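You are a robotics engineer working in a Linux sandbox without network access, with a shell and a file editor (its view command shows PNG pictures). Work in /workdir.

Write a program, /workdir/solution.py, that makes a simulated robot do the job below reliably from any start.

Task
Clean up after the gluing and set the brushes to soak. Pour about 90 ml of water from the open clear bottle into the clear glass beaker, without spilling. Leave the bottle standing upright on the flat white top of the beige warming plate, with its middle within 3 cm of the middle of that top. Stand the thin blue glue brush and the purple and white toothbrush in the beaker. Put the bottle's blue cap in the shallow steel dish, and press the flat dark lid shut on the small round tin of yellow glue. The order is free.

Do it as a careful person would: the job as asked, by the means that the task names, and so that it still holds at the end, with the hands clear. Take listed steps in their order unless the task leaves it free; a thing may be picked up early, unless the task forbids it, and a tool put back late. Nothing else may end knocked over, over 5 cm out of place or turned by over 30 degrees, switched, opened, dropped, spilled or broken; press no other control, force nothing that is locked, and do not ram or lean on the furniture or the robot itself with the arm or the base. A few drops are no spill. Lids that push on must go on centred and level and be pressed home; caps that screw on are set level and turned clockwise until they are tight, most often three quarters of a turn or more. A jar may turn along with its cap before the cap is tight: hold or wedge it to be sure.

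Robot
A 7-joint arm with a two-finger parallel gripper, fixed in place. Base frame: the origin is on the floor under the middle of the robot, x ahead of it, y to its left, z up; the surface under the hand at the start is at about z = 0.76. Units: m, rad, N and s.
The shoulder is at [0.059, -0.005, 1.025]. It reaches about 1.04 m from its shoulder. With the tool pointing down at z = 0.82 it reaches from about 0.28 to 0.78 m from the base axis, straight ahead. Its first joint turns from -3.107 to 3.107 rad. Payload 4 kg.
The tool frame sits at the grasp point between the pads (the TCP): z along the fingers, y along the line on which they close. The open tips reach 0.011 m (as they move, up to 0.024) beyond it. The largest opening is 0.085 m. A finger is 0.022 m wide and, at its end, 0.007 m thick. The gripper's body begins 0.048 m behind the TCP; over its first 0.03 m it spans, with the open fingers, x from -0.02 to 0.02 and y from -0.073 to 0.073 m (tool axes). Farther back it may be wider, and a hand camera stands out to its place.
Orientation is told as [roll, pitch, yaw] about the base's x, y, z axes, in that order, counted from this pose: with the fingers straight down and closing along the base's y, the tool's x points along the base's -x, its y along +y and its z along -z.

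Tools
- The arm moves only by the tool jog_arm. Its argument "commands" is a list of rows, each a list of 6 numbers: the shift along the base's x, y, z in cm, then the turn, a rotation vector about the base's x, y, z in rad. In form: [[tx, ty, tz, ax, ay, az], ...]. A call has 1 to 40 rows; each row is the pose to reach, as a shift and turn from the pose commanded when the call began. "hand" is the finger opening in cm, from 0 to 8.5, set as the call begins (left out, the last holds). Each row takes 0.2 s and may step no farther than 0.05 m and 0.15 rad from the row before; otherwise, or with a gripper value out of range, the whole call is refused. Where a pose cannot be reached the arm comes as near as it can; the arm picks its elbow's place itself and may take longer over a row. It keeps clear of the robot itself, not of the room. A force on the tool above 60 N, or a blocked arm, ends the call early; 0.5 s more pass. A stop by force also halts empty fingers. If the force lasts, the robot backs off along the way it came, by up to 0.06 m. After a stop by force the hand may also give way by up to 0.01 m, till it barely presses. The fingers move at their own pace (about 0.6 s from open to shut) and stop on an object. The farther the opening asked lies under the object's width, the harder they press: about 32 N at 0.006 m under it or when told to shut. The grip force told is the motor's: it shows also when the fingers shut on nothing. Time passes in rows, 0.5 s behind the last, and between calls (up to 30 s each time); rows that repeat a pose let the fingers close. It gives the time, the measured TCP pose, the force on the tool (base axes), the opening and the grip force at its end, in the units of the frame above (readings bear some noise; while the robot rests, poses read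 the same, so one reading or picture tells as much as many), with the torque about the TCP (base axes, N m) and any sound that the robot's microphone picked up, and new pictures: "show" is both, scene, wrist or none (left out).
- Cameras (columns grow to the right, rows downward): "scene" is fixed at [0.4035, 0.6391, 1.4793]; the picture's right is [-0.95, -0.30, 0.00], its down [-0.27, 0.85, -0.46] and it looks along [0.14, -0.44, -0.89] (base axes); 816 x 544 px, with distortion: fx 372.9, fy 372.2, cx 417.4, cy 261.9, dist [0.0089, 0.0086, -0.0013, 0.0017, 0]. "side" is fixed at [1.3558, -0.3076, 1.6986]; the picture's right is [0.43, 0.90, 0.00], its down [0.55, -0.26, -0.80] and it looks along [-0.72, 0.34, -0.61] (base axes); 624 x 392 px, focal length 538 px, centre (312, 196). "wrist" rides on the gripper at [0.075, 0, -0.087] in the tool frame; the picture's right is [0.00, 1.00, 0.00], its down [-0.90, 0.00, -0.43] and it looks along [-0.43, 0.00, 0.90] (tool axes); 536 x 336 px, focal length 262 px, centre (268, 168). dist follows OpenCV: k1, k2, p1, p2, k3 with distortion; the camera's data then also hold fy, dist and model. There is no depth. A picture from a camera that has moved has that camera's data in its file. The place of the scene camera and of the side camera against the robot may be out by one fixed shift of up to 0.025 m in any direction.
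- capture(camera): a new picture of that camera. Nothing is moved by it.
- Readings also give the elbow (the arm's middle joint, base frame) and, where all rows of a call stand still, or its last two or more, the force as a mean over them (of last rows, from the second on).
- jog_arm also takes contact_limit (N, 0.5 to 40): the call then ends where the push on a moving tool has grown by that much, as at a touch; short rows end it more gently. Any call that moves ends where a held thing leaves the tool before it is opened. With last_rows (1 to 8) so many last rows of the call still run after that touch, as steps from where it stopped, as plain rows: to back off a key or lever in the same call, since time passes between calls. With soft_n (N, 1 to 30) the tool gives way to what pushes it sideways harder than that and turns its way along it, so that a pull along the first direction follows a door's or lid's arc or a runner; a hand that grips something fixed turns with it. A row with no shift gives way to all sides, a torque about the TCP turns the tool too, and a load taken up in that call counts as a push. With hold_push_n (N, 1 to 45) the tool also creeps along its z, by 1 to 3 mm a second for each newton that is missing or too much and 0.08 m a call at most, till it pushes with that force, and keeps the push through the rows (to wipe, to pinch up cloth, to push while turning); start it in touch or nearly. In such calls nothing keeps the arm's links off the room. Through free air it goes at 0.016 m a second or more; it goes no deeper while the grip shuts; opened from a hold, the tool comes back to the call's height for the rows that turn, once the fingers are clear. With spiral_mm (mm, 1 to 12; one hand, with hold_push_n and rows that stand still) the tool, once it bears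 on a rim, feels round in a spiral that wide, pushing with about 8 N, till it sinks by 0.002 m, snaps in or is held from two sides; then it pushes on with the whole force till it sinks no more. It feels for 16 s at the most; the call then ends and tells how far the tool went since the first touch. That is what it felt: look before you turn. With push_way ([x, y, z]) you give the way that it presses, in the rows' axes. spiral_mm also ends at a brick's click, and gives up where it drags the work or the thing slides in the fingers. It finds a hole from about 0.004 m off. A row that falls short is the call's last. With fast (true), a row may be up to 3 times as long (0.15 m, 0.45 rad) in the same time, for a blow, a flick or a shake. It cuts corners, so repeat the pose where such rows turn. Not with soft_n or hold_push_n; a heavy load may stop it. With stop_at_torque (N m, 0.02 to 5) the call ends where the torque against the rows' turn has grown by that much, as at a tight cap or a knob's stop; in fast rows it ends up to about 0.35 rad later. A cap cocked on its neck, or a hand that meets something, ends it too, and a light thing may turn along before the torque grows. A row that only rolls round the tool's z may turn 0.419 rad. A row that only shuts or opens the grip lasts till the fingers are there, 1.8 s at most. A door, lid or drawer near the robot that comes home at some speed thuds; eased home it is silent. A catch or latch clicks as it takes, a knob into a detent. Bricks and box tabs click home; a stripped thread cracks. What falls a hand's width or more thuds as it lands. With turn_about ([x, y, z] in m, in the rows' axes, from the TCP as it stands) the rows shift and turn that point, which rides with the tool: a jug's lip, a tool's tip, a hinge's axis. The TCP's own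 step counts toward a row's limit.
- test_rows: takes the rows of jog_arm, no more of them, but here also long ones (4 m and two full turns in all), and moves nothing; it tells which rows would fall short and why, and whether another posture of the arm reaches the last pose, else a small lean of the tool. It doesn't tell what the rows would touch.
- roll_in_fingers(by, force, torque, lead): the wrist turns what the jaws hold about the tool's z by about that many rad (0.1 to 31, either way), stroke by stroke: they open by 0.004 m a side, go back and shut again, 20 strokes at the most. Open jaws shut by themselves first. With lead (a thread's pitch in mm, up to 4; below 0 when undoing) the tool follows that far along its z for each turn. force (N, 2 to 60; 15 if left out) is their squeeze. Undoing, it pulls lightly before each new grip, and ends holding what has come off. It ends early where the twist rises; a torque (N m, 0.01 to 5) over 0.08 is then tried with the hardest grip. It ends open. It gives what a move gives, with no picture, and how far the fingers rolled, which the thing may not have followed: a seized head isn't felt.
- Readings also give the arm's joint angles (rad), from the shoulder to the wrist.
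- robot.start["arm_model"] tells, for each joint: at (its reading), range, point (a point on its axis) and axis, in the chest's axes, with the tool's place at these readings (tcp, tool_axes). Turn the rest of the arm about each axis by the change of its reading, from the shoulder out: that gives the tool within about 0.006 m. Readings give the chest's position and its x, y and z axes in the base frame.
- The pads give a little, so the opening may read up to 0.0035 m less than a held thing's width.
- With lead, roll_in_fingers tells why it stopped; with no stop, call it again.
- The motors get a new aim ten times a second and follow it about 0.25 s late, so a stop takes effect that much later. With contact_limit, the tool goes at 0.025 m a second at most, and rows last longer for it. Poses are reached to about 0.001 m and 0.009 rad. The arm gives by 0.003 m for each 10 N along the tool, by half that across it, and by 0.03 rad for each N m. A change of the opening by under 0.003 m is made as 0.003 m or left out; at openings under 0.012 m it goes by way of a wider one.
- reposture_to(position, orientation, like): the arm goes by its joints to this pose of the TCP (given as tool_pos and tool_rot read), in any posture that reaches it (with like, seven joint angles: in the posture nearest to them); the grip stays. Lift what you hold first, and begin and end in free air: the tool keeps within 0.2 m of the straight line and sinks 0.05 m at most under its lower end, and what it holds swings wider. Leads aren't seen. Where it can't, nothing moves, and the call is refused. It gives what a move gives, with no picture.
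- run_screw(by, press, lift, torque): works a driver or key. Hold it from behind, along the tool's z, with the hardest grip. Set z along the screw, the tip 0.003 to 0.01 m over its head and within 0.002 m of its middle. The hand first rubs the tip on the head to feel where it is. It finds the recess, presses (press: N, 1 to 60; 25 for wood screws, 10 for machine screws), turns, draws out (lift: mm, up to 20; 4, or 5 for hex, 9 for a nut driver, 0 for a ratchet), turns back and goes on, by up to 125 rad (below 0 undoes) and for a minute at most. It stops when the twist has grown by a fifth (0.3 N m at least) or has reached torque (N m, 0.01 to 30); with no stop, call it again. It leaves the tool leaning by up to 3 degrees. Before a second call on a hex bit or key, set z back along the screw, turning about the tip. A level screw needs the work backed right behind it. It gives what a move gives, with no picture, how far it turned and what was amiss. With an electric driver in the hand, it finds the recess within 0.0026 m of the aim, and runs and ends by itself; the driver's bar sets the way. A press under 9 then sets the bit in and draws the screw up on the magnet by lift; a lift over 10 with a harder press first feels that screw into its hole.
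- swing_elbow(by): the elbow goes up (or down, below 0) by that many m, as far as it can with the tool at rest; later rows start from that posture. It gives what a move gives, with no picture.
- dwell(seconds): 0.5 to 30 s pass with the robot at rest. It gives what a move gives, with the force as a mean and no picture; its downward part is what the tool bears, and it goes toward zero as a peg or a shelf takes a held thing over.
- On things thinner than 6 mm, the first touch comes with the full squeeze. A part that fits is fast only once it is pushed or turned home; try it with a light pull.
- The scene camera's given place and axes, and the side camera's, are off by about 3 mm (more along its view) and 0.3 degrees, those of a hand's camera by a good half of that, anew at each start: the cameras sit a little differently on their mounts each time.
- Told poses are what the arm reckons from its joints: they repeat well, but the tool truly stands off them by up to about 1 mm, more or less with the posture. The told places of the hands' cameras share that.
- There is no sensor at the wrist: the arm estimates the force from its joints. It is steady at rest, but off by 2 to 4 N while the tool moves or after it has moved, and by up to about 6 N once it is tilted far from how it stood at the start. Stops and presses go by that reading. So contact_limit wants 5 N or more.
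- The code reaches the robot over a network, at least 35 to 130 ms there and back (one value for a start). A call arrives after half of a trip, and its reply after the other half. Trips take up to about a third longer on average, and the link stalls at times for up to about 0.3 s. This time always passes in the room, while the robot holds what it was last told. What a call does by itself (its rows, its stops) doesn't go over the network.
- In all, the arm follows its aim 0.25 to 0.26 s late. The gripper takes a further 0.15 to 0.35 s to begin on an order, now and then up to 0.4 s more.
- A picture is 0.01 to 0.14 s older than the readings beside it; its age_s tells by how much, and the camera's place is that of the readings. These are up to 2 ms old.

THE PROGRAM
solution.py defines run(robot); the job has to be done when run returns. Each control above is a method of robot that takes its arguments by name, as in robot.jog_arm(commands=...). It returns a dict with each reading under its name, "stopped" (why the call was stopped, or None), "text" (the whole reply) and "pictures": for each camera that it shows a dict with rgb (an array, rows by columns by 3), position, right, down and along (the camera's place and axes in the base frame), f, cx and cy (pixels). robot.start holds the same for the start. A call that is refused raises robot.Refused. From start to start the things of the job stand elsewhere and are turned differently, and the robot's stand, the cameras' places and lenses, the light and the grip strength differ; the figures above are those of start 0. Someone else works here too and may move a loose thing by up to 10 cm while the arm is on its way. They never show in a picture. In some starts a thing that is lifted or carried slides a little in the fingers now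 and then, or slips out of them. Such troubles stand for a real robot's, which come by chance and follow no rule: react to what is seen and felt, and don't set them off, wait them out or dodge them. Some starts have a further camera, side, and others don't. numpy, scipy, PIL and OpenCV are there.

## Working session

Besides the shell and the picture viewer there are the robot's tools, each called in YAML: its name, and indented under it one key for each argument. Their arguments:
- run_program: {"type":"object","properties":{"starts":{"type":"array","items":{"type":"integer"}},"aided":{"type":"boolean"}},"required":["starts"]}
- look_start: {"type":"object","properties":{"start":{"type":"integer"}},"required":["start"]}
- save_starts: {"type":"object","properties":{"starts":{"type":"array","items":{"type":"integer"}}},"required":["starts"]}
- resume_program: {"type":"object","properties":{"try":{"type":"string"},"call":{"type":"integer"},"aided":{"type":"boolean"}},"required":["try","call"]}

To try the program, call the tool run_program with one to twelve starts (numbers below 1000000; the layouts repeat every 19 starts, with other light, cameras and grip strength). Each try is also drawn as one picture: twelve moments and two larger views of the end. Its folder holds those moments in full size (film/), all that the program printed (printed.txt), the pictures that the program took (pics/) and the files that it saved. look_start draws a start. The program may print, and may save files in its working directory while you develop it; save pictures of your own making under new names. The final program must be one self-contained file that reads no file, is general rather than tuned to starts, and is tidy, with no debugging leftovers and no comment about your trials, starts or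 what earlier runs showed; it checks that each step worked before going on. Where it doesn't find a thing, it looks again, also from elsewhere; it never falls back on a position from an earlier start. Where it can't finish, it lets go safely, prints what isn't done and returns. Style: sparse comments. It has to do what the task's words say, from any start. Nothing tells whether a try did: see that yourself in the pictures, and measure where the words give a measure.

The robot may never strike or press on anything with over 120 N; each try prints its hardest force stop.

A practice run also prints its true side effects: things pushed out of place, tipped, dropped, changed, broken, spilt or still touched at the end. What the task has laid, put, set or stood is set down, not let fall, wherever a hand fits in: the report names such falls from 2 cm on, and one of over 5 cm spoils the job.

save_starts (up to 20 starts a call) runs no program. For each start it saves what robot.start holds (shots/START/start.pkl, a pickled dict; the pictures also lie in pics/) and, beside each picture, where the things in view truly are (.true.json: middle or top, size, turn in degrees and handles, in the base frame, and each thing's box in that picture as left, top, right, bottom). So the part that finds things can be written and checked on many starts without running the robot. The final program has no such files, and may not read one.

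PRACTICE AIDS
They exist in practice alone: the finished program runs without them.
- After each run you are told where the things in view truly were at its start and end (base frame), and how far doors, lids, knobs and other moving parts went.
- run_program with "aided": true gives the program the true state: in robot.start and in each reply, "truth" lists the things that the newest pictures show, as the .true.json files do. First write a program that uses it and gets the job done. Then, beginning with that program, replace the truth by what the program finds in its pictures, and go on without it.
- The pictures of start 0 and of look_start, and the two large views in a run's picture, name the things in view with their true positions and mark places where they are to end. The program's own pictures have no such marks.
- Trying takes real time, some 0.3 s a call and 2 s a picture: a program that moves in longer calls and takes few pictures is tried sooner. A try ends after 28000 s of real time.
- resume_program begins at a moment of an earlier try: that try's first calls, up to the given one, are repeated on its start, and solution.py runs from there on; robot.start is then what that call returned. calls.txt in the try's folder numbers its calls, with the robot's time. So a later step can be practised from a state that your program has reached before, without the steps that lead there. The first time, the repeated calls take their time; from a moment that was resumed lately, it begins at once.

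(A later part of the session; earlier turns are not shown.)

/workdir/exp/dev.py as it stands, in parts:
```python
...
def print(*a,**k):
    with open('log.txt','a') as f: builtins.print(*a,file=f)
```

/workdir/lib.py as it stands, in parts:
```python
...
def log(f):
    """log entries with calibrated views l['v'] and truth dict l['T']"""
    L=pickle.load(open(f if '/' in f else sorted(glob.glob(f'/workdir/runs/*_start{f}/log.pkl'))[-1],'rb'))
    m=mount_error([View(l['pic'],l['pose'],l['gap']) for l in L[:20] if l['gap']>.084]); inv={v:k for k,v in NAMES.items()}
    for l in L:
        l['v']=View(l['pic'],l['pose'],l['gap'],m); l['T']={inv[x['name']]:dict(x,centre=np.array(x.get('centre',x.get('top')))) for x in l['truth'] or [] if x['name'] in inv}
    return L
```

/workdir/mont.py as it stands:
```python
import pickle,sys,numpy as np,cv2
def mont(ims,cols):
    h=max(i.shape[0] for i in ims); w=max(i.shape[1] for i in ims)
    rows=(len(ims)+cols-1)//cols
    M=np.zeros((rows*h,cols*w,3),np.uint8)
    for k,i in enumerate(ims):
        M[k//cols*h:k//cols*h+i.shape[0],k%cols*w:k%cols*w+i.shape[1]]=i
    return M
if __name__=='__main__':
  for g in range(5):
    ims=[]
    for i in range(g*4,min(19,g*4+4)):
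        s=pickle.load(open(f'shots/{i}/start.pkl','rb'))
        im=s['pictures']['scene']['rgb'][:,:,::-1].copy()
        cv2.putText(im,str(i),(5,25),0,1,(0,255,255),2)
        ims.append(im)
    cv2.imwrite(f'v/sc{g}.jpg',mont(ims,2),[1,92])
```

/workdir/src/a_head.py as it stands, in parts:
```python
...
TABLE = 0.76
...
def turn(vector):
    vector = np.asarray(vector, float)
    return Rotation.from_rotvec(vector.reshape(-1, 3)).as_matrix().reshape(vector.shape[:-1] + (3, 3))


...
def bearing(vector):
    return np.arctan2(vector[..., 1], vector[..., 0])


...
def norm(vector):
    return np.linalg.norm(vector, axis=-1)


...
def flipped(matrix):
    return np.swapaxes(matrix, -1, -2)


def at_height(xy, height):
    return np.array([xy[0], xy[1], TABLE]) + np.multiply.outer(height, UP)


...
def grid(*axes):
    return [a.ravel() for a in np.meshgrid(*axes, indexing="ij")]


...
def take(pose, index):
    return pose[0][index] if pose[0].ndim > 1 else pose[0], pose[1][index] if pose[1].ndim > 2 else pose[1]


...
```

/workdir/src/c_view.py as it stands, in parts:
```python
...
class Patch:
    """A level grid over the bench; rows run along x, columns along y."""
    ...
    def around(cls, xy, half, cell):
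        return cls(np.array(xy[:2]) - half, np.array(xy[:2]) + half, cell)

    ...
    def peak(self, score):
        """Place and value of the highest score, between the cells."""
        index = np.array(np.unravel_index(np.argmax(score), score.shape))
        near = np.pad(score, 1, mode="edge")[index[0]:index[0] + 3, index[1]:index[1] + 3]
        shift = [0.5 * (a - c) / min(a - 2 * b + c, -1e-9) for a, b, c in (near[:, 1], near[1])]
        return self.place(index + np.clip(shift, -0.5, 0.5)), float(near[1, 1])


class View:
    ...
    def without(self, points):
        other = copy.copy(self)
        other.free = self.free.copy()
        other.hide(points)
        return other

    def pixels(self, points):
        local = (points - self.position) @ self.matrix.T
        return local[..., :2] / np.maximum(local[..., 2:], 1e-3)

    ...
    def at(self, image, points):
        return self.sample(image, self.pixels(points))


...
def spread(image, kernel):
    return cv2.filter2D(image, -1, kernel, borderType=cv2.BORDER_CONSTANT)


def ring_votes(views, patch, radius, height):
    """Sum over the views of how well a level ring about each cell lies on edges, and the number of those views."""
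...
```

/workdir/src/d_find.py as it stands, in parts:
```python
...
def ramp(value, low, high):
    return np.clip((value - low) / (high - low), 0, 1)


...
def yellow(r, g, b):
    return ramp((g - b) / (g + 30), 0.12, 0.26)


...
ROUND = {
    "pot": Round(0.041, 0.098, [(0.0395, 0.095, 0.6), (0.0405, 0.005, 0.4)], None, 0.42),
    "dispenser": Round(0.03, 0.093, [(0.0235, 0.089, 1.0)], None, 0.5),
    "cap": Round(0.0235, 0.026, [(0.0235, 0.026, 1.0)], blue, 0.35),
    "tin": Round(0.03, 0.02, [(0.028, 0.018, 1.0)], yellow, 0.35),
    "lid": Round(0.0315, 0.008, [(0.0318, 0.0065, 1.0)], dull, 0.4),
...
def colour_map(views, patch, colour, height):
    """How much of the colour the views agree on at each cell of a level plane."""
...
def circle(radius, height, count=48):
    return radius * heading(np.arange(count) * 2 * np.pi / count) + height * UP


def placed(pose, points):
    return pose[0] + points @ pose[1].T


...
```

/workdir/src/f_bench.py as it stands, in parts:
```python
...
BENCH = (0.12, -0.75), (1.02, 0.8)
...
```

run_program:
  starts: [76000,76001,76002,76003,76004,76005,76007,76008]
  aided: true

```text
start 76000: the program ran to its end; ended at 125 s after 68 calls; force stops 0; side effects: none; picture: runs/036_start76000/film.png
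truly, at the start (base frame, m): rinse bottle middle [0.366, 0.1, 0.828], turned -100.0 degrees; lab beaker middle [0.312, 0.324, 0.807], turned 52.0 degrees; warming plate top [0.547, -0.03, 0.834], turned -90.0 degrees; glue brush middle [0.318, 0.451, 0.766], turned 47.0 degrees; toothbrush middle [0.334, 0.576, 0.765], turned -9.0 degrees; cap middle [0.48, 0.52, 0.773], turned -90.0 degrees; screw dish middle [0.435, 0.4, 0.774], turned -90.0 degrees; tin of ultraviolet glue middle [0.768, 0.264, 0.77], turned -113.0 degrees; warming plate plug middle [0.268, 0.0, 0.865], turned 90.0 degrees; warming plate middle [0.547, -0.03, 0.797], turned 90.0 degrees; warming plate cord middle [0.358, -0.019, 0.774]; warming plate dial middle [0.62, -0.008, 0.791], turned to -90.0 degrees (shut -90.0, open 90.0); ultraviolet lamp box plug middle [0.268, -0.27, 0.865], turned 90.0 degrees; cell charger plug middle [0.268, 0.2, 0.865], turned 90.0 degrees; ultraviolet box lid middle [0.549, -0.3, 0.821], turned to -0.0 degrees (shut 0.0, open 100.0); ultraviolet lamp box key middle [0.613, -0.23, 0.779], slid to -0.0 (shut 0.0, open 0.002)
truly, at the end (base frame, m): rinse bottle middle [0.366, 0.1, 0.828], turned -100.0 degrees; lab beaker middle [0.312, 0.324, 0.807], turned 52.0 degrees; warming plate top [0.547, -0.03, 0.834], turned -90.0 degrees; glue brush middle [0.318, 0.451, 0.766], turned 47.0 degrees; toothbrush middle [0.334, 0.576, 0.765], turned -9.0 degrees; cap middle [0.48, 0.52, 0.773], turned -90.0 degrees; screw dish middle [0.435, 0.4, 0.774], turned -90.0 degrees; tin of ultraviolet glue middle [0.768, 0.264, 0.77], turned -113.0 degrees; cell charger plug middle [0.268, 0.2, 0.865], turned 90.0 degrees; glue tin lid middle [0.434, 0.349, 0.783],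 turned -52.0 degrees; cell charger cord middle [0.353, 0.182, 0.775]; alcohol dish middle [0.61, 0.48, 0.844], slid to -0.0 (shut 0.0, open 0.007); tool pot middle [0.605, 0.288, 0.809], turned -90.0 degrees; alcohol dispenser middle [0.61, 0.48, 0.797], turned -90.0 degrees; cell charger middle [0.547, 0.17, 0.774], turned 90.0 degrees; cell charger key middle [0.598, 0.203, 0.786], slid to -0.0 (shut 0.0, open 0.002)
truly, parts that move: warming plate dial turns from -90 (shut) to 90 (open) degrees: -90 at the start, -90 to -90 on the way, -90 at the end; ultraviolet box lid turns from 0 (shut) to 100 (open) degrees: -0 at the start, -0 to -0 on the way, -0 at the end; ultraviolet lamp box key slides from 0 (shut) to 2 (open) mm: -0 at the start, -0 to -0 on the way, -0 at the end; cell charger key slides from 0 (shut) to 2 (open) mm: -0 at the start, -0 to -0 on the way, -0 at the end; screen cleaner spray trigger turns from 0 (shut) to 20 (open) degrees: -0 at the start, -0 to -0 on the way, -0 at the end; alcohol dish slides from 0 (shut) to 7 (open) mm: -0 at the start, -0 to -0 on the way, -0 at the end; warming plate key slides from 0 (shut) to 2 (open) mm: -0 at the start, -0 to -0 on the way, -0 at the end
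The job is done.

start 76001: the program ran to its end; ended at 182 s after 90 calls; force stops 0; side effects: none; picture: runs/036_start76001/film.png
truly, at the start (base frame, m): rinse bottle middle [0.506, 0.276, 0.828], turned -27.0 degrees; lab beaker middle [0.381, 0.263, 0.807], turned -7.0 degrees; warming plate top [0.647, -0.08, 0.834], turned -90.0 degrees; glue brush middle [0.627, 0.471, 0.766], turned 89.0 degrees; toothbrush middle [0.44, 0.49, 0.765], turned 0.0 degrees; cap middle [0.58, 0.47, 0.773], turned -90.0 degrees; screw dish middle [0.421, 0.395, 0.774], turned -166.0 degrees; tin of ultraviolet glue middle [0.86, 0.18, 0.77], turned 72.0 degrees; cell charger plug middle [0.368, 0.15, 0.865], turned 90.0 degrees; warming plate plug middle [0.368, -0.05, 0.865], turned 90.0 degrees; cell charger cord middle [0.453, 0.131, 0.775]; warming plate cord middle [0.458, -0.069, 0.774]
truly, at the end (base frame, m): rinse bottle middle [0.506, 0.276, 0.828], turned -27.0 degrees; lab beaker middle [0.381, 0.263, 0.807], turned -7.0 degrees; warming plate top [0.647, -0.08, 0.834], turned -90.0 degrees; glue brush middle [0.627, 0.471, 0.766], turned 89.0 degrees; toothbrush middle [0.44, 0.49, 0.765], turned 0.0 degrees; cap middle [0.421, 0.392, 0.782], turned 60.0 degrees; screw dish middle [0.421, 0.395, 0.774], turned -166.0 degrees; tin of ultraviolet glue middle [0.86, 0.18, 0.77], turned 72.0 degrees; glue tin lid middle [0.416, 0.413, 0.796], turned -121.0 degrees; cell charger plug middle [0.368, 0.15, 0.865], turned 90.0 degrees; black wiping cloth middle [0.495, 0.602, 0.772], its own corners [[0.433, 0.63, 0.764], [0.444, 0.579, 0.782], [0.538, 0.569, 0.791], [0.56, 0.593, 0.76]], 36% lying open; cell charger cord middle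 [0.453, 0.131, 0.775]; alcohol dish middle [0.71, 0.43, 0.844], slid to -0.0 (shut 0.0, open 0.007)
truly, parts that move: cell charger key slides from 0 (shut) to 2 (open) mm: -0 at the start, -0 to -0 on the way, -0 at the end; ultraviolet box lid turns from 0 (shut) to 100 (open) degrees: -0 at the start, -0 to -0 on the way, -0 at the end; warming plate dial turns from -90 (shut) to 90 (open) degrees: -90 at the start, -90 to -90 on the way, -90 at the end; alcohol dish slides from 0 (shut) to 7 (open) mm: -0 at the start, -0 to -0 on the way, -0 at the end; warming plate key slides from 0 (shut) to 2 (open) mm: -0 at the start, -0 to -0 on the way, -0 at the end; screen cleaner spray trigger turns from 0 (shut) to 20 (open) degrees: -0 at the start, -0 to -0 on the way, -0 at the end; ultraviolet lamp box key slides from 0 (shut) to 2 (open) mm: -0 at the start, -0 to -0 on the way, -0 at the end
The job is done.

start 76002: the program ran to its end; ended at 121 s after 68 calls; force stops 0; side effects: none; picture: runs/036_start76002/film.png
truly, at the start (base frame, m): rinse bottle middle [0.311, 0.159, 0.828], turned 124.0 degrees; lab beaker middle [0.248, 0.3, 0.807], turned 59.0 degrees; warming plate top [0.497, -0.13, 0.834], turned -90.0 degrees; glue brush middle [0.557, 0.433, 0.766], turned 176.0 degrees; toothbrush middle [0.28, 0.426, 0.765], turned -157.0 degrees; cap middle [0.43, 0.42, 0.773], turned -90.0 degrees; screw dish middle [0.385, 0.3, 0.774], turned -90.0 degrees; tin of ultraviolet glue middle [0.725, 0.34, 0.77], turned -3.0 degrees; cell charger plug middle [0.218, 0.1, 0.865], turned 90.0 degrees
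truly, at the end (base frame, m): rinse bottle middle [0.311, 0.159, 0.828], turned 124.0 degrees; lab beaker middle [0.248, 0.3, 0.807], turned 59.0 degrees; warming plate top [0.497, -0.13, 0.834], turned -90.0 degrees; glue brush middle [0.557, 0.433, 0.766], turned 176.0 degrees; toothbrush middle [0.28, 0.426, 0.765], turned -157.0 degrees; cap middle [0.43, 0.42, 0.773], turned -90.0 degrees; screw dish middle [0.385, 0.3, 0.774], turned -90.0 degrees; tin of ultraviolet glue middle [0.725, 0.34, 0.77], turned -3.0 degrees; cell charger plug middle [0.218, 0.1, 0.865], turned 90.0 degrees; glue tin lid middle [0.476, 0.127, 0.782], turned -179.0 degrees; tool pot middle [0.555, 0.188, 0.809], turned -90.0 degrees; cell charger key middle [0.548, 0.103, 0.786], slid to -0.0 (shut 0.0, open 0.002); cell charger middle [0.497, 0.07, 0.774], turned 90.0 degrees; cell charger cord middle [0.303, 0.082, 0.775]; alcohol dish middle [0.56, 0.38, 0.844], slid to -0.0 (shut 0.0, open 0.007); alcohol dispenser middle [0.56, 0.38, 0.797], turned -90.0 degrees
truly, parts that move: alcohol dish slides from 0 (shut) to 7 (open) mm: -0 at the start, -0 to -0 on the way, -0 at the end; cell charger key slides from 0 (shut) to 2 (open) mm: -0 at the start, -0 to -0 on the way, -0 at the end; warming plate dial turns from -90 (shut) to 90 (open) degrees: -90 at the start, -90 to -90 on the way, -90 at the end; ultraviolet box lid turns from 0 (shut) to 100 (open) degrees: -0 at the start, -0 to -0 on the way, -0 at the end; screen cleaner spray trigger turns from 0 (shut) to 20 (open) degrees: -0 at the start, -0 to -0 on the way, -0 at the end; warming plate key slides from 0 (shut) to 2 (open) mm: -0 at the start, -0 to -0 on the way, -0 at the end; ultraviolet lamp box key slides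 from 0 (shut) to 2 (open) mm: -0 at the start, -0 to -0 on the way, -0 at the end
The job is done.

start 76003: the program ran to its end; ended at 123 s after 68 calls; force stops 0; side effects: none; picture: runs/036_start76003/film.png
truly, at the start (base frame, m): rinse bottle middle [0.4, 0.162, 0.828], turned -140.0 degrees; lab beaker middle [0.269, 0.289, 0.807], turned 74.0 degrees; warming plate top [0.547, -0.13, 0.834], turned -90.0 degrees; glue brush middle [0.543, 0.388, 0.766], turned -85.0 degrees; toothbrush middle [0.34, 0.44, 0.765], turned 0.0 degrees; cap middle [0.48, 0.42, 0.773], turned -90.0 degrees; screw dish middle [0.444, 0.306, 0.774], turned 50.0 degrees; tin of ultraviolet glue middle [0.716, 0.095, 0.77], turned 63.0 degrees; cell charger plug middle [0.268, 0.1, 0.865], turned 90.0 degrees
truly, at the end (base frame, m): rinse bottle middle [0.4, 0.162, 0.828], turned -140.0 degrees; lab beaker middle [0.269, 0.289, 0.807], turned 74.0 degrees; warming plate top [0.547, -0.13, 0.834], turned -90.0 degrees; glue brush middle [0.543, 0.388, 0.766], turned -85.0 degrees; toothbrush middle [0.34, 0.44, 0.765], turned 0.0 degrees; cap middle [0.48, 0.42, 0.773], turned -90.0 degrees; screw dish middle [0.444, 0.306, 0.774], turned 50.0 degrees; tin of ultraviolet glue middle [0.716, 0.095, 0.77], turned 63.0 degrees; glue tin lid middle [0.542, 0.085, 0.79], turned -150.0 degrees; cell charger plug middle [0.268, 0.1, 0.865], turned 90.0 degrees; tool pot middle [0.605, 0.188, 0.809], turned -90.0 degrees; cell charger key middle [0.598, 0.103, 0.786], slid to -0.0 (shut 0.0, open 0.002); cell charger middle [0.547, 0.07, 0.774], turned 90.0 degrees; cell charger cord middle [0.353, 0.082, 0.775]; alcohol dish middle [0.61,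 0.38, 0.844], slid to -0.0 (shut 0.0, open 0.007); warming plate plug middle [0.268, -0.1, 0.865], turned 90.0 degrees
truly, parts that move: alcohol dish slides from 0 (shut) to 7 (open) mm: -0 at the start, -0 to -0 on the way, -0 at the end; cell charger key slides from 0 (shut) to 2 (open) mm: -0 at the start, -0 to -0 on the way, -0 at the end; warming plate dial turns from -90 (shut) to 90 (open) degrees: -90 at the start, -90 to -90 on the way, -90 at the end; ultraviolet box lid turns from 0 (shut) to 100 (open) degrees: -0 at the start, -0 to -0 on the way, -0 at the end; warming plate key slides from 0 (shut) to 2 (open) mm: -0 at the start, -0 to -0 on the way, -0 at the end; screen cleaner spray trigger turns from 0 (shut) to 20 (open) degrees: -0 at the start, -0 to -0 on the way, -0 at the end; ultraviolet lamp box key slides from 0 (shut) to 2 (open) mm: -0 at the start, -0 to -0 on the way, -0 at the end
The job is done.

start 76004: the program ran to its end; ended at 125 s after 68 calls; force stops 0; side effects: none; picture: runs/036_start76004/film.png
truly, at the start (base frame, m): rinse bottle middle [0.321, 0.047, 0.828], turned -15.0 degrees; lab beaker middle [0.27, 0.392, 0.807], turned -90.0 degrees; warming plate top [0.497, -0.08, 0.834], turned -90.0 degrees; glue brush middle [0.664, 0.204, 0.766], turned -52.0 degrees; toothbrush middle [0.299, 0.495, 0.765], turned 17.0 degrees; cap middle [0.43, 0.47, 0.773], turned -90.0 degrees; screw dish middle [0.329, 0.259, 0.774], turned -54.0 degrees; tin of ultraviolet glue middle [0.721, 0.338, 0.77], turned -163.0 degrees; cell charger plug middle [0.218, 0.15, 0.865], turned 90.0 degrees
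truly, at the end (base frame, m): rinse bottle middle [0.321, 0.047, 0.828], turned -15.0 degrees; lab beaker middle [0.27, 0.392, 0.807], turned -90.0 degrees; warming plate top [0.497, -0.08, 0.834], turned -90.0 degrees; glue brush middle [0.664, 0.204, 0.766], turned -52.0 degrees; toothbrush middle [0.299, 0.495, 0.765], turned 17.0 degrees; cap middle [0.43, 0.47, 0.773], turned -90.0 degrees; screw dish middle [0.329, 0.259, 0.774], turned -54.0 degrees; tin of ultraviolet glue middle [0.721, 0.338, 0.77], turned -163.0 degrees; alcohol dish middle [0.56, 0.43, 0.844], slid to -0.0 (shut 0.0, open 0.007); tool pot middle [0.555, 0.238, 0.809], turned -90.0 degrees; alcohol dispenser middle [0.56, 0.43, 0.797], turned -90.0 degrees; glue tin lid middle [0.701, 0.32, 0.778], turned -153.0 degrees; cell charger key middle [0.548, 0.153, 0.786], slid to -0.0 (shut 0.0, open 0.002); cell charger middle [0.497, 0.12, 0.774], turned 90.0 degrees; blue back cover middle [0.535, 0.651, 0.761], turned 178.0 degrees
truly, parts that move: alcohol dish slides from 0 (shut) to 7 (open) mm: -0 at the start, -0 to -0 on the way, -0 at the end; cell charger key slides from 0 (shut) to 2 (open) mm: -0 at the start, -0 to -0 on the way, -0 at the end; warming plate dial turns from -90 (shut) to 90 (open) degrees: -90 at the start, -90 to -90 on the way, -90 at the end; ultraviolet box lid turns from 0 (shut) to 100 (open) degrees: -0 at the start, -0 to -0 on the way, -0 at the end; screen cleaner spray trigger turns from 0 (shut) to 20 (open) degrees: -0 at the start, -0 to -0 on the way, -0 at the end; warming plate key slides from 0 (shut) to 2 (open) mm: -0 at the start, -0 to -0 on the way, -0 at the end; ultraviolet lamp box key slides from 0 (shut) to 2 (open) mm: -0 at the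 start, -0 to -0 on the way, -0 at the end
The job is done.

start 76005: the program ran to its end; ended at 123 s after 68 calls; force stops 0; side effects: none; picture: runs/036_start76005/film.png
truly, at the start (base frame, m): rinse bottle middle [0.264, 0.294, 0.828], turned 59.0 degrees; lab beaker middle [0.253, 0.394, 0.807], turned 179.0 degrees; warming plate top [0.497, -0.03, 0.834], turned -90.0 degrees; glue brush middle [0.475, 0.57, 0.766], turned -88.0 degrees; toothbrush middle [0.269, 0.552, 0.765], turned -144.0 degrees; cap middle [0.43, 0.52, 0.773], turned -90.0 degrees; screw dish middle [0.385, 0.4, 0.774], turned -90.0 degrees; tin of ultraviolet glue middle [0.643, 0.516, 0.77], turned -144.0 degrees; cell charger plug middle [0.218, 0.2, 0.865], turned 90.0 degrees; cell charger cord middle [0.303, 0.182, 0.775]; warming plate plug middle [0.218, 0.0, 0.865], turned 90.0 degrees; glue tin lid middle [0.45, 0.29, 0.764], turned -90.0 degrees; cell charger middle [0.497, 0.17, 0.774], turned 90.0 degrees; tool pot middle [0.555, 0.288, 0.809], turned -90.0 degrees
truly, at the end (base frame, m): rinse bottle middle [0.264, 0.294, 0.828], turned 59.0 degrees; lab beaker middle [0.253, 0.394, 0.807], turned 179.0 degrees; warming plate top [0.497, -0.03, 0.834], turned -90.0 degrees; glue brush middle [0.477, 0.57, 0.766], turned -88.0 degrees; toothbrush middle [0.269, 0.552, 0.765], turned -144.0 degrees; cap middle [0.43, 0.52, 0.773], turned -90.0 degrees; screw dish middle [0.385, 0.4, 0.774], turned -90.0 degrees; tin of ultraviolet glue middle [0.643, 0.516, 0.77], turned -144.0 degrees; alcohol dish middle [0.56, 0.48, 0.844], slid to -0.0 (shut 0.0, open 0.007); glue tin lid middle [0.467, 0.572, 0.773], turned -133.0 degrees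; black wiping cloth middle [0.345, 0.652, 0.772], its own corners [[0.283, 0.68, 0.764], [0.294, 0.629, 0.782], [0.388, 0.619, 0.791], [0.41, 0.643, 0.76]], 36% lying open; alcohol dispenser middle [0.56, 0.48, 0.797], turned -90.0 degrees; blue back cover middle [0.535, 0.701, 0.761], turned 178.0 degrees; tool pot middle [0.555, 0.288, 0.809], turned -90.0 degrees; teal screwdriver middle [0.349, 0.855, 0.768], turned 13.0 degrees; cell charger plug middle [0.218, 0.2, 0.865], turned 90.0 degrees
truly, parts that move: cell charger key slides from 0 (shut) to 2 (open) mm: -0 at the start, -0 to -0 on the way, -0 at the end; alcohol dish slides from 0 (shut) to 7 (open) mm: -0 at the start, -0 to -0 on the way, -0 at the end; warming plate key slides from 0 (shut) to 2 (open) mm: -0 at the start, -0 to -0 on the way, -0 at the end; warming plate dial turns from -90 (shut) to 90 (open) degrees: -90 at the start, -90 to -90 on the way, -90 at the end; ultraviolet box lid turns from 0 (shut) to 100 (open) degrees: -0 at the start, -0 to -0 on the way, -0 at the end; screen cleaner spray trigger turns from 0 (shut) to 20 (open) degrees: -0 at the start, -0 to -0 on the way, -0 at the end; ultraviolet lamp box key slides from 0 (shut) to 2 (open) mm: -0 at the start, -0 to -0 on the way, -0 at the end
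The job is done.

start 76007: the program ran to its end; ended at 168 s after 90 calls; force stops 0; side effects: none; picture: runs/036_start76007/film.png
truly, at the start (base frame, m): rinse bottle middle [0.303, -0.398, 0.828], turned -129.0 degrees; lab beaker middle [0.271, -0.188, 0.807], turned -107.0 degrees; warming plate top [0.547, -0.53, 0.834], turned -90.0 degrees; glue brush middle [0.589, -0.134, 0.766], turned -17.0 degrees; toothbrush middle [0.34, 0.04, 0.765], turned 0.0 degrees; cap middle [0.48, 0.02, 0.773], turned -90.0 degrees; screw dish middle [0.435, -0.1, 0.774], turned -90.0 degrees; tin of ultraviolet glue middle [0.771, 0.025, 0.77], turned -119.0 degrees; cell charger plug middle [0.268, -0.3, 0.865], turned 90.0 degrees; warming plate plug middle [0.268, -0.5, 0.865], turned 90.0 degrees; cell charger cord middle [0.353, -0.318, 0.775]
truly, at the end (base frame, m): rinse bottle middle [0.303, -0.398, 0.828], turned -129.0 degrees; lab beaker middle [0.271, -0.188, 0.807], turned -107.0 degrees; warming plate top [0.547, -0.53, 0.834], turned -90.0 degrees; glue brush middle [0.589, -0.134, 0.766], turned -17.0 degrees; toothbrush middle [0.34, 0.04, 0.765], turned 0.0 degrees; cap middle [0.437, -0.099, 0.782], turned 151.0 degrees; screw dish middle [0.435, -0.1, 0.774], turned -90.0 degrees; tin of ultraviolet glue middle [0.771, 0.025, 0.77], turned -119.0 degrees; alcohol dish middle [0.61, -0.02, 0.844], slid to -0.0 (shut 0.0, open 0.007); glue tin lid middle [0.461, -0.144, 0.783], turned -21.0 degrees; alcohol dispenser middle [0.61, -0.02, 0.797], turned -90.0 degrees; cell charger plug middle [0.268, -0.3, 0.865], turned 90.0 degrees; tool pot middle [0.605, -0.212, 0.809], turned -90.0 degrees; black wiping cloth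 middle [0.395, 0.152, 0.772], its own corners [[0.333, 0.18, 0.764], [0.344, 0.129, 0.782], [0.438, 0.119, 0.791], [0.46, 0.143, 0.76]], 36% lying open; cell charger cord middle [0.353, -0.318, 0.775]; cell charger key middle [0.598, -0.297, 0.786], slid to -0.0 (shut 0.0, open 0.002)
truly, parts that move: alcohol dish slides from 0 (shut) to 7 (open) mm: -0 at the start, -0 to -0 on the way, -0 at the end; cell charger key slides from 0 (shut) to 2 (open) mm: -0 at the start, -0 to -0 on the way, -0 at the end; flex cable end turns from -100 (shut) to 100 (open) degrees: -0 at the start, -0 to -0 on the way, -0 at the end; warming plate key slides from 0 (shut) to 2 (open) mm: -0 at the start, -0 to -0 on the way, -0 at the end; warming plate dial turns from -90 (shut) to 90 (open) degrees: -90 at the start, -90 to -90 on the way, -90 at the end
The job is done.

start 76008: the program ran to its end; ended at 183 s after 90 calls; force stops 0; side effects: none; picture: runs/036_start76008/film.png
truly, at the start (base frame, m): rinse bottle middle [0.385, -0.215, 0.828], turned -118.0 degrees; lab beaker middle [0.295, 0.12, 0.807], turned -135.0 degrees; warming plate top [0.547, -0.33, 0.834], turned -90.0 degrees; glue brush middle [0.595, 0.1, 0.766], turned 13.0 degrees; toothbrush middle [0.339, 0.266, 0.765], turned -4.0 degrees; cap middle [0.48, 0.22, 0.773], turned -90.0 degrees; screw dish middle [0.435, 0.1, 0.774], turned -90.0 degrees; tin of ultraviolet glue middle [0.815, 0.188, 0.77], turned -60.0 degrees; cell charger plug middle [0.268, -0.1, 0.865], turned 90.0 degrees; alcohol dish middle [0.61, 0.18, 0.844], slid to -0.0 (shut 0.0, open 0.007)
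truly, at the end (base frame, m): rinse bottle middle [0.385, -0.215, 0.828], turned -118.0 degrees; lab beaker middle [0.295, 0.12, 0.807], turned -135.0 degrees; warming plate top [0.547, -0.33, 0.834], turned -90.0 degrees; glue brush middle [0.595, 0.1, 0.766], turned 13.0 degrees; toothbrush middle [0.339, 0.266, 0.765], turned -4.0 degrees; cap middle [0.435, 0.1, 0.782], turned 120.0 degrees; screw dish middle [0.435, 0.1, 0.774], turned -90.0 degrees; tin of ultraviolet glue middle [0.815, 0.188, 0.77], turned -60.0 degrees; glue tin lid middle [0.447, 0.146, 0.785], turned -37.0 degrees; alcohol dish middle [0.61, 0.18, 0.844], slid to -0.0 (shut 0.0, open 0.007); black wiping cloth middle [0.395, 0.352, 0.772], its own corners [[0.333, 0.38, 0.764], [0.344, 0.329, 0.782], [0.438, 0.319, 0.791], [0.46, 0.343, 0.76]], 36% lying open; alcohol dispenser middle [0.61, 0.18, 0.797], turned -90.0 degrees; cell charger plug middle [0.268, -0.1, 0.865], turned 90.0 degrees; tool pot middle [0.605, -0.012, 0.809], turned -90.0 degrees; blue back cover middle [0.585, 0.401, 0.761], turned 178.0 degrees; cell charger cord middle [0.353, -0.118, 0.775]
truly, parts that move: alcohol dish slides from 0 (shut) to 7 (open) mm: -0 at the start, -0 to -0 on the way, -0 at the end; cell charger key slides from 0 (shut) to 2 (open) mm: -0 at the start, -0 to -0 on the way, -0 at the end; warming plate dial turns from -90 (shut) to 90 (open) degrees: -90 at the start, -90 to -90 on the way, -90 at the end; ultraviolet box lid turns from 0 (shut) to 100 (open) degrees: -0 at the start, -0 to -0 on the way, -0 at the end; flex cable end turns from -100 (shut) to 100 (open) degrees: -0 at the start, -0 to -0 on the way, -0 at the end; warming plate key slides from 0 (shut) to 2 (open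) mm: -0 at the start, -0 to -0 on the way, -0 at the end; screen cleaner spray trigger turns from 0 (shut) to 20 (open) degrees: -0 at the start, -0 to -0 on the way, -0 at the end; ultraviolet lamp box key slides from 0 (shut) to 2 (open) mm: -0 at the start, -0 to -0 on the way, -0 at the end
The job is done.
```

```bash
cd /workdir && for d in runs/036_*; do grep -E "SCEN|TRUE" $d/log.txt | cut -c1-330; done; cat > t102.py <<'E'
from lib import *
import cv2
from mont import mont
ims=[]
for d in sorted(glob.glob('runs/036_*')):
    L=log(d+'/log.pkl'); c=[l['T']['lid']['centre'] for l in L[-8:] if 'lid' in l['T']][-1]
    for l in L[-2:]:
        x,y=l['v'].pixels(c); im=cv2.getRectSubPix(l['v'].rgb.astype(np.uint8),(130,130),(float(x),float(y))); ims.append(cv2.resize(im[...,::-1],None,fx=3,fy=3,interpolation=cv2.INTER_CUBIC))
cv2.imwrite('v/s.jpg',mont(ims,4),[1,93])
E
python3 t102.py
```

```text
SCEN dish50 [0.435 0.35 ]
TRUE {'name': 'glue tin lid', 'centre': [0.434, 0.349, 0.783], 'size': [0.063, 0.063, 0.008], 'yaw': -52.0, 'tilt': 41, 'foot_top_z': [0.752, 0.815]}
SCEN dish20cap [0.416 0.412]
TRUE {'name': 'glue tin lid', 'centre': [0.416, 0.413, 0.796], 'size': [0.063, 0.063, 0.008], 'yaw': -121.0, 'tilt': 8, 'foot_top_z': [0.786, 0.806]}
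SCEN charger_edge [0.475 0.123]
TRUE {'name': 'glue tin lid', 'centre': [0.476, 0.127, 0.782], 'size': [0.063, 0.063, 0.008], 'yaw': -179.0, 'tilt': 37, 'foot_top_z': [0.76, 0.804]}
SCEN charger_top [0.542 0.084]
TRUE {'name': 'glue tin lid', 'centre': [0.542, 0.085, 0.79], 'size': [0.063, 0.063, 0.008], 'yaw': -150.0, 'tilt': 4, 'foot_top_z': [0.783, 0.796]}
SCEN tin30 [0.696 0.311]
TRUE {'name': 'glue tin lid', 'centre': [0.701, 0.32, 0.778], 'size': [0.063, 0.063, 0.008], 'yaw': -153.0, 'tilt': 22, 'foot_top_z': [0.76, 0.796]}
SCEN glue [0.459 0.57 ]
TRUE {'name': 'glue tin lid', 'centre': [0.467, 0.572, 0.773], 'size': [0.063, 0.063, 0.008], 'yaw': -133.0, 'tilt': 18, 'foot_top_z': [0.756, 0.79]}
SCEN dish38cap [ 0.455 -0.132]
TRUE {'name': 'glue tin lid', 'centre': [0.461, -0.144, 0.783], 'size': [0.063, 0.063, 0.008], 'yaw': -21.0, 'tilt': 41, 'foot_top_z': [0.752, 0.815]}
SCEN dish60cap [0.45  0.158]
TRUE {'name': 'glue tin lid', 'centre': [0.447, 0.146, 0.785], 'size': [0.063, 0.063, 0.008], 'yaw': -37.0, 'tilt': 47, 'foot_top_z': [0.751, 0.819]}
```

View /workdir/v/s.jpg

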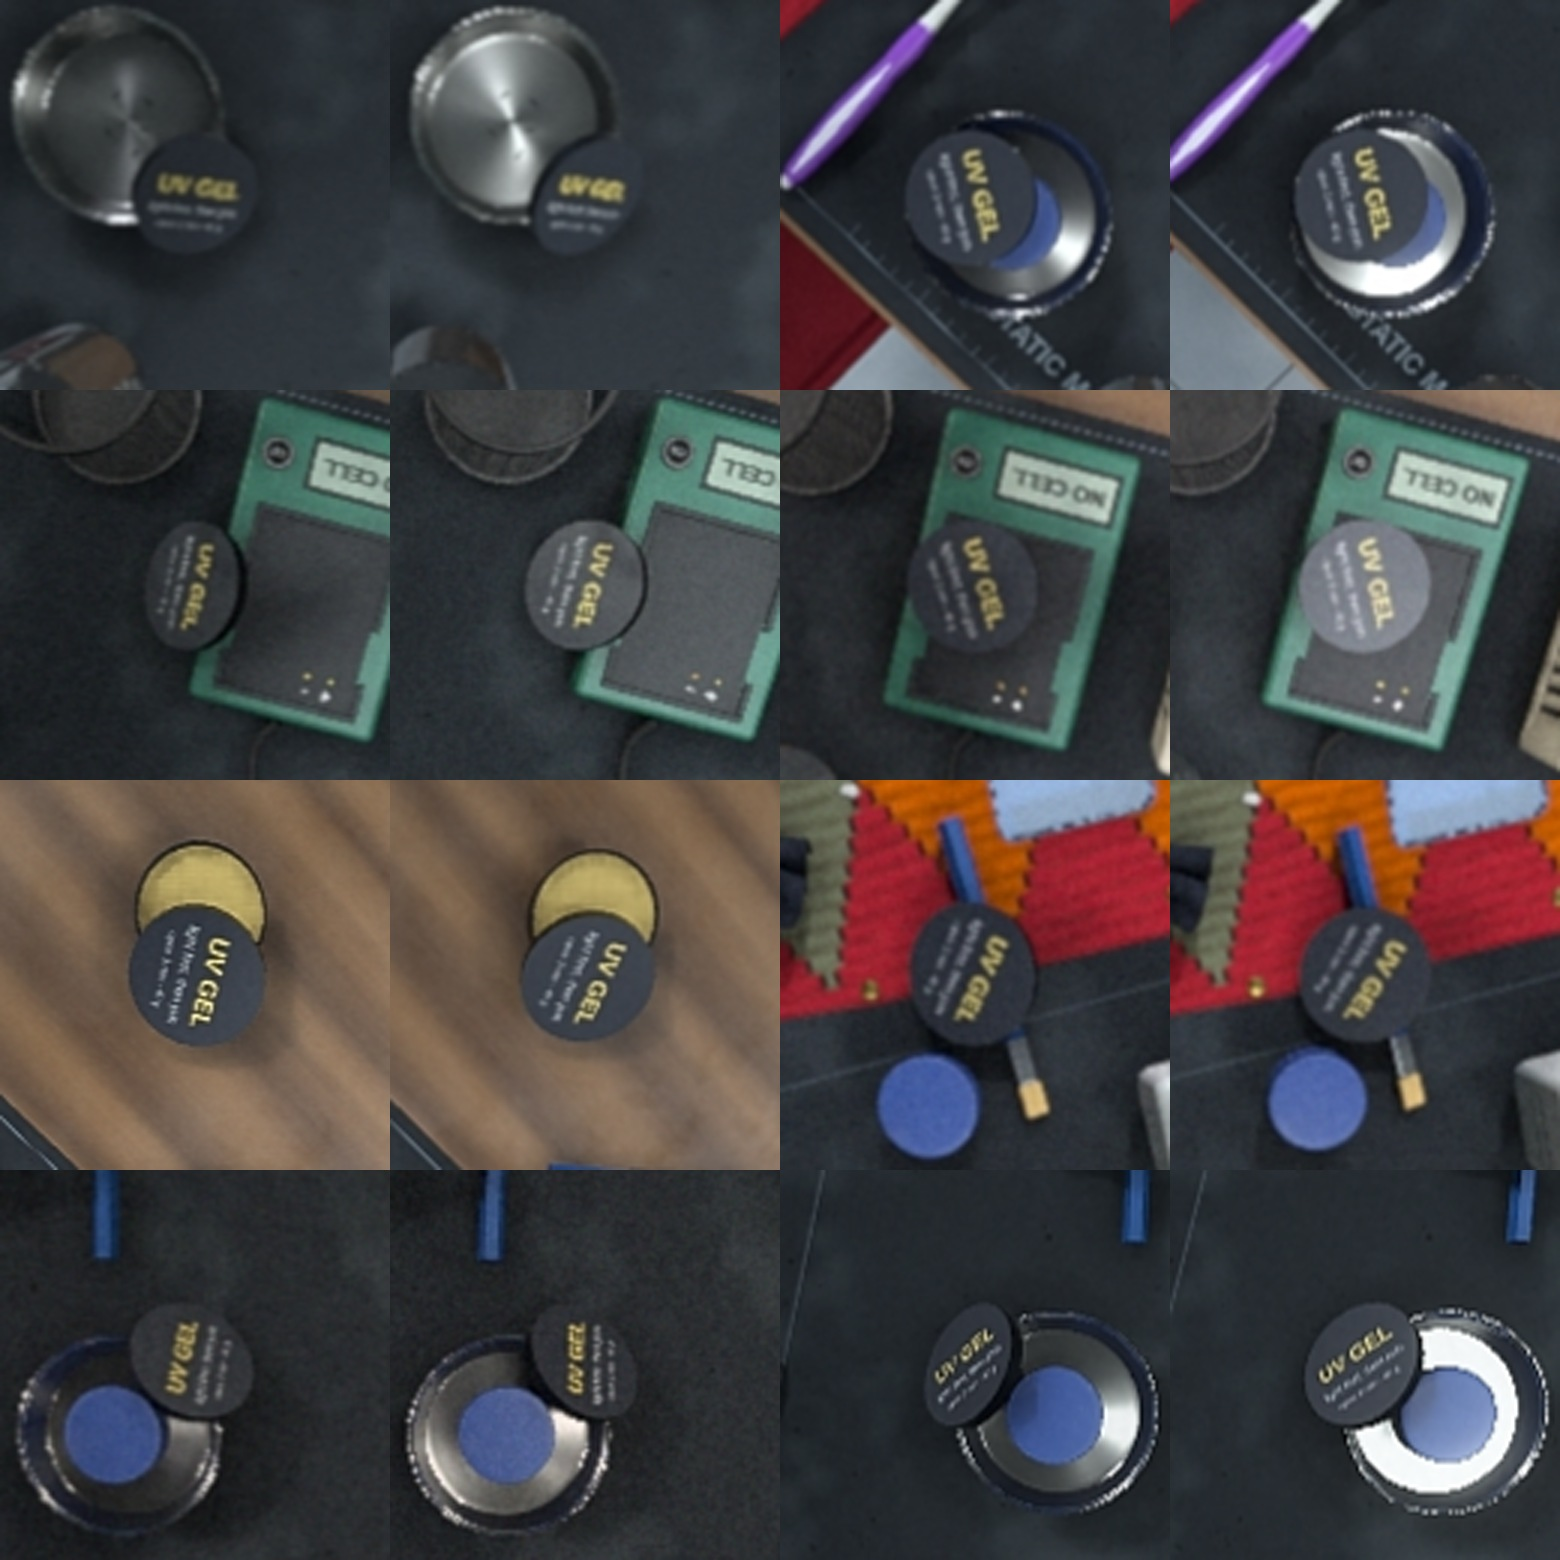

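```bash
cd /workdir && cat > lean.py <<'E'
def find_print(views, patch):
    """Score and middle of the dull disc with yellow print, at any height and slope."""
    disc = np.ones((int(0.036 / patch.cell),) * 2, np.float32)
    found = []
    for height in np.arange(0.008, 0.05, 0.008):
        total, count = ring_votes(views, patch, 0.029, height)
        ink, ground = (spread(colour_map(views, patch, colour, height), disc / disc.size) for colour in (yellow, dull))
        xy, score = patch.peak(total / (count + 0.7) * ramp(ink, 0.03, 0.13) * ramp(ground, 0.4, 0.7))
        found.append((score, at_height(xy, height)))
    return max(found, key=lambda f: f[0])
E
cat > t103.py <<'E'
from lib import *
import lib
exec(open('lean.py').read())
for d in sorted(glob.glob('runs/036_*')):
    L=log(d+'/log.pkl'); T=[l['T']['lid'] for l in L[-8:] if 'lid' in l['T']][-1]; c=T['centre']
    V=[l['v'] for l in L[-8:-2]]; t=time.time()
    s,p=find_print(V,Patch(*BENCH,.003))
    hid=[v.without(c+np.r_[circle(.04,-.02),circle(.04,.02)]) for v in V]; s2,p2=find_print(hid,Patch(*BENCH,.003))
    print(d[-5:],T['tilt'],round(s,3),(1000*(p-c)).round(0),'next',round(s2,3),(p2-L[0]['T'].get('plate',T)['centre']*0).round(2),round((time.time()-t)/2,1))
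E
python3 t103.py
```

```text
76000 41 0.429 [-1. -1. -7.] next 0.314 [0.28 0.69 0.77] 1.1
76001 8 0.594 [-3.  1.  4.] next 0.301 [0.38 0.65 0.77] 1.2
76002 37 0.568 [-1.  1. -6.] next 0.317 [0.24 0.55 0.77] 1.2
76003 4 0.364 [ 1. -1.  2.] next 0.223 [0.37 0.53 0.78] 1.1
76004 22 0.455 [ 1. -3. -2.] next 0.293 [0.24 0.64 0.77] 1.2
76005 18 0.553 [-2.  0.  3.] next 0.313 [0.23 0.7  0.77] 1.2
76007 41 0.458 [ 3. -0.  9.] next 0.268 [0.45 0.2  0.77] 1.0
76008 47 0.302 [-156.  225.    7.] next 0.302 [0.29 0.37 0.79] 1.0
```

```bash
cd /workdir && cat > lean.py <<'E'
def lettered(r, g, b):
    """Thin yellow strokes on a darker ground."""
    strokes = cv2.morphologyEx((r + g) / 2 - b, cv2.MORPH_TOPHAT, np.ones((9, 9)))
    return yellow(r, g, b) * ramp(strokes, 10, 35) * ramp(g - cv2.GaussianBlur(g, (0, 0), 4.0), 0, 12)


def find_print(views, patch):
    """Score and middle of the dull disc with yellow print, at any height and slope."""
    disc = np.ones((int(0.036 / patch.cell),) * 2, np.float32)
    found = []
    for height in np.arange(0.008, 0.05, 0.008):
        total, count = ring_votes(views, patch, 0.029, height)
        ink, ground = (spread(colour_map(views, patch, colour, height), disc / disc.size) for colour in (lettered, dull))
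        xy, score = patch.peak(total / (count + 0.7) * ramp(ink, 0.03, 0.12) * ramp(ground, 0.5, 0.7))
        found.append((score, at_height(xy, height)))
    return max(found, key=lambda f: f[0])
E
python3 t103.py
```

```text
76000 41 0.429 [-1. -1. -7.] next 0.102 [0.35 0.51 0.77] 0.9
76001 8 0.594 [-3.  0.  4.] next 0.066 [0.37 0.62 0.81] 0.9
76002 37 0.459 [-1.  1. -6.] next 0.161 [0.5  0.41 0.8 ] 0.9
76003 4 0.255 [ 1. -1.  2.] next 0.135 [0.56 0.33 0.77] 0.9
76004 22 0.147 [ 8. 19.  6.] next 0.008 [0.24 0.62 0.81] 1.0
76005 18 0.553 [-2.  0.  3.] next 0.146 [0.49 0.51 0.77] 1.0
76007 41 0.458 [ 3. -0.  9.] next 0.022 [0.58 0.51 0.77] 0.9
76008 47 0.016 [-186.  226.   -9.] next 0.016 [0.26 0.37 0.78] 1.0
```

```bash
cd /workdir && cat > t104.py <<'E'
from lib import *
exec(open('lean.py').read())
for d in sorted(glob.glob('runs/036_*')):
    L=log(d+'/log.pkl'); T=[l['T']['lid'] for l in L[-8:] if 'lid' in l['T']][-1]; c=T['centre']
    V=[l['v'] for l in L[-8:-2]]; P=Patch.around(c,.06,.003); disc=np.ones((12,12),np.float32)/144; h=c[2]-TABLE+.003
    a,n=ring_votes(V,P,.029,h)
    print(d[-5:],T['tilt'],*[f"{x[20,20]:.2f}" for x in [a/(n+.7),n]+[spread(colour_map(V,P,k,h),disc) for k in (lettered,yellow,dull,pale)]],[np.round(v.at(v.rgb,c[None]+[[0,0,.004]])[0]).astype(int).tolist() for v in V])
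E
python3 t104.py
```

```text
76000 41 0.40 4.56 0.14 0.17 0.80 0.01 [[53, 56, 55], [44, 47, 45], [52, 51, 44], [62, 63, 53], [77, 77, 58], [68, 66, 43]]
76001 8 0.56 4.32 0.12 0.15 0.77 0.09 [[0, 0, 0], [176, 171, 134], [152, 149, 116], [115, 115, 92], [116, 115, 94], [89, 89, 75]]
76002 37 0.56 5.00 0.09 0.12 0.86 0.14 [[133, 133, 117], [127, 126, 106], [113, 109, 81], [73, 77, 76], [132, 128, 102], [131, 128, 104]]
76003 4 0.61 4.16 0.06 0.07 0.83 0.33 [[108, 113, 116], [66, 66, 65], [83, 87, 87], [122, 121, 113], [42, 41, 39], [114, 110, 100]]
76004 22 0.59 6.00 0.03 0.09 0.83 0.18 [[63, 68, 77], [82, 88, 96], [94, 101, 110], [61, 67, 76], [63, 69, 78], [50, 58, 66]]
76005 18 0.55 5.00 0.15 0.18 0.73 0.03 [[0, 0, 0], [104, 102, 81], [50, 52, 43], [60, 62, 60], [58, 58, 50], [134, 129, 100]]
76007 41 0.45 5.00 0.11 0.15 0.80 0.07 [[44, 45, 42], [55, 56, 61], [49, 51, 55], [66, 66, 65], [58, 59, 63], [43, 40, 39]]
76008 47 0.43 5.00 0.01 0.06 0.80 0.12 [[66, 71, 82], [61, 67, 76], [117, 123, 131], [44, 51, 61], [65, 71, 78], [27, 26, 26]]
```

```bash
cd /workdir && python3 - <<'E'
s=open('lean.py').read()
s=s.replace("return yellow(r, g, b) * ramp(strokes, 10, 35) * ramp(g - cv2.GaussianBlur(g, (0, 0), 4.0), 0, 12)","return ramp(strokes, 12, 35) * ramp(g - cv2.GaussianBlur(g, (0, 0), 4.0), 0, 12)")
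s=s.replace("ramp(ink, 0.03, 0.12) * ramp(ground, 0.5, 0.7)","ramp(ink, 0.03, 0.13) * ramp(ground, 0.55, 0.72)")
open('lean.py','w').write(s)
E
python3 t104.py | cut -c1-50; python3 t103.py
```

```text
76000 41 0.40 4.56 0.17 0.17 0.80 0.01 [[53, 56, 5
76001 8 0.56 4.32 0.21 0.15 0.77 0.09 [[0, 0, 0], 
76002 37 0.56 5.00 0.16 0.12 0.86 0.14 [[133, 133,
76003 4 0.61 4.16 0.17 0.07 0.83 0.33 [[108, 113, 
76004 22 0.59 6.00 0.12 0.09 0.83 0.18 [[63, 68, 7
76005 18 0.55 5.00 0.22 0.18 0.73 0.03 [[0, 0, 0],
76007 41 0.45 5.00 0.14 0.15 0.80 0.07 [[44, 45, 4
76008 47 0.43 5.00 0.08 0.06 0.80 0.12 [[66, 71, 8
76000 41 0.429 [-1. -1. -7.] next 0.107 [0.35 0.51 0.77] 0.9
76001 8 0.594 [-3.  1.  4.] next 0.059 [0.37 0.62 0.81] 0.9
76002 37 0.57 [-0.  1. -6.] next 0.164 [0.5  0.41 0.8 ] 0.9
76003 4 0.635 [-2. -1.  2.] next 0.137 [0.56 0.33 0.77] 0.9
76004 22 0.618 [-2. -4.  6.] next 0.049 [0.27 0.5  0.77] 0.9
76005 18 0.553 [-2.  0.  3.] next 0.166 [0.49 0.51 0.77] 0.9
76007 41 0.458 [ 3. -0.  9.] next 0.053 [0.28 0.05 0.78] 0.9
76008 47 0.373 [ 0.  4. -1.] next 0.028 [0.27 0.26 0.77] 0.9
```

```bash
cd /workdir && cat >> lean.py <<'E'


def fit_disc(views, middle, kind):
    """The pose of a flat round thing that lies about there, however it slopes."""
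    soft = [cv2.GaussianBlur(np.log(view.rgb + 20), (0, 0), 0.7) for view in views]

    def poses(trials):
        return middle + trials[:, :3], turn(np.c_[trials[:, 3:], np.zeros(len(trials))])

    def merit(trials, margin):
        place, frame = poses(trials)
        inner, outer = (place[:, None] + circle(kind.radius + s * margin, 0.0, 32) @ flipped(frame) for s in (-1, 1))
        return sum((np.tanh(norm(view.at(image, outer) - view.at(image, inner)) / 0.3) * view.at(view.free, outer)).mean(1)
                   for view, image in zip(views, soft))

    aside, slope = np.arange(-2, 3) * 0.003, np.arange(-5, 6) * 0.18
    trials = np.stack(grid(aside, aside, np.arange(-3, 4) * 0.004, slope, slope), -1)
    steps = np.array([0.001, 0.001, 0.002, 0.07, 0.07]) * np.stack(grid(*[[-1, 0, 1]] * 5), -1)
    for scale, margin in (1.0, 0.003), (1.0, 0.002), (0.5, 0.0015), (0.3, 0.0012), (0.0, 0.0012):
        trials = (trials[np.argsort(-merit(trials, margin))[:12], None] + scale * steps).reshape(-1, 5)
    place, frame = take(poses(trials), 0)
    return place - kind.height * frame[:, 2], frame
E
cat > t105.py <<'E'
from lib import *
exec(open('lean.py').read())
from mont import mont
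ims=[]
for d in sorted(glob.glob('runs/036_*')):
    L=log(d+'/log.pkl'); T=[l['T']['lid'] for l in L[-8:] if 'lid' in l['T']][-1]; c=T['centre']
    V=[l['v'] for l in L[-8:]]
    s,p=find_print(V[:6],Patch(*BENCH,.003)); t=time.time(); out=[]
    for vs in V,V[-2:]:
        pl,R=fit_disc(vs,p,ROUND['lid']); out.append(f"err {(1000*(pl+.004*R[:,2]-c)).round(1)} tilt {np.degrees(np.arccos(R[2,2])):.0f} dir {np.degrees(bearing(R[:,2])):.0f}")
        if vs is V:
          for v in V[-2:]:
            x,y=v.pixels(c); im=cv2.resize(cv2.getRectSubPix(v.rgb.astype(np.uint8),(90,90),(float(x),float(y)))[...,::-1],None,fx=4,fy=4,interpolation=cv2.INTER_CUBIC)
            for q in (v.pixels(placed((pl,R),circle(.0315,.008,24)))-[x,y]+45)*4: cv2.circle(im,tuple(np.round(q).astype(int)),1,(0,0,255),-1)
            ims.append(im)
    print(d[-5:],T['tilt'],*out,round(time.time()-t,1))
cv2.imwrite('v/s.jpg',mont(ims,4),[1,93])
E
python3 t105.py
```

```text
76000 41 err [ 0.2  1.8 -2.4] tilt 33 dir -88 err [ 0.1  2.1 -2.8] tilt 32 dir -91 1.5
76001 8 err [-2.6  0.   1. ] tilt 7 dir 106 err [-2.7 -0.4 -3. ] tilt 2 dir -143 1.4
76002 37 err [-0.7 -0.1 -0.8] tilt 36 dir 90 err [-0.5 -1.9  0.1] tilt 29 dir 88 1.3
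76003 4 err [-0.8  0.4  0. ] tilt 4 dir -169 err [-1.   0.2 -1. ] tilt 3 dir 135 1.3
76004 22 err [-0.4 -2.1 -0.8] tilt 18 dir -145 err [ 0.1 -0.9 -3.5] tilt 14 dir -166 1.3
76005 18 err [-0.9 -0.7  0.8] tilt 19 dir -180 err [-0.1 -0.2  2.6] tilt 19 dir 168 1.3
76007 41 err [1.3 1.7 0.6] tilt 41 dir -59 err [ 1.3  1.7 -1.1] tilt 40 dir -58 1.3
76008 47 err [-1.   1.1  1.3] tilt 47 dir 76 err [-1.2  1.   0.7] tilt 47 dir 76 1.3
```

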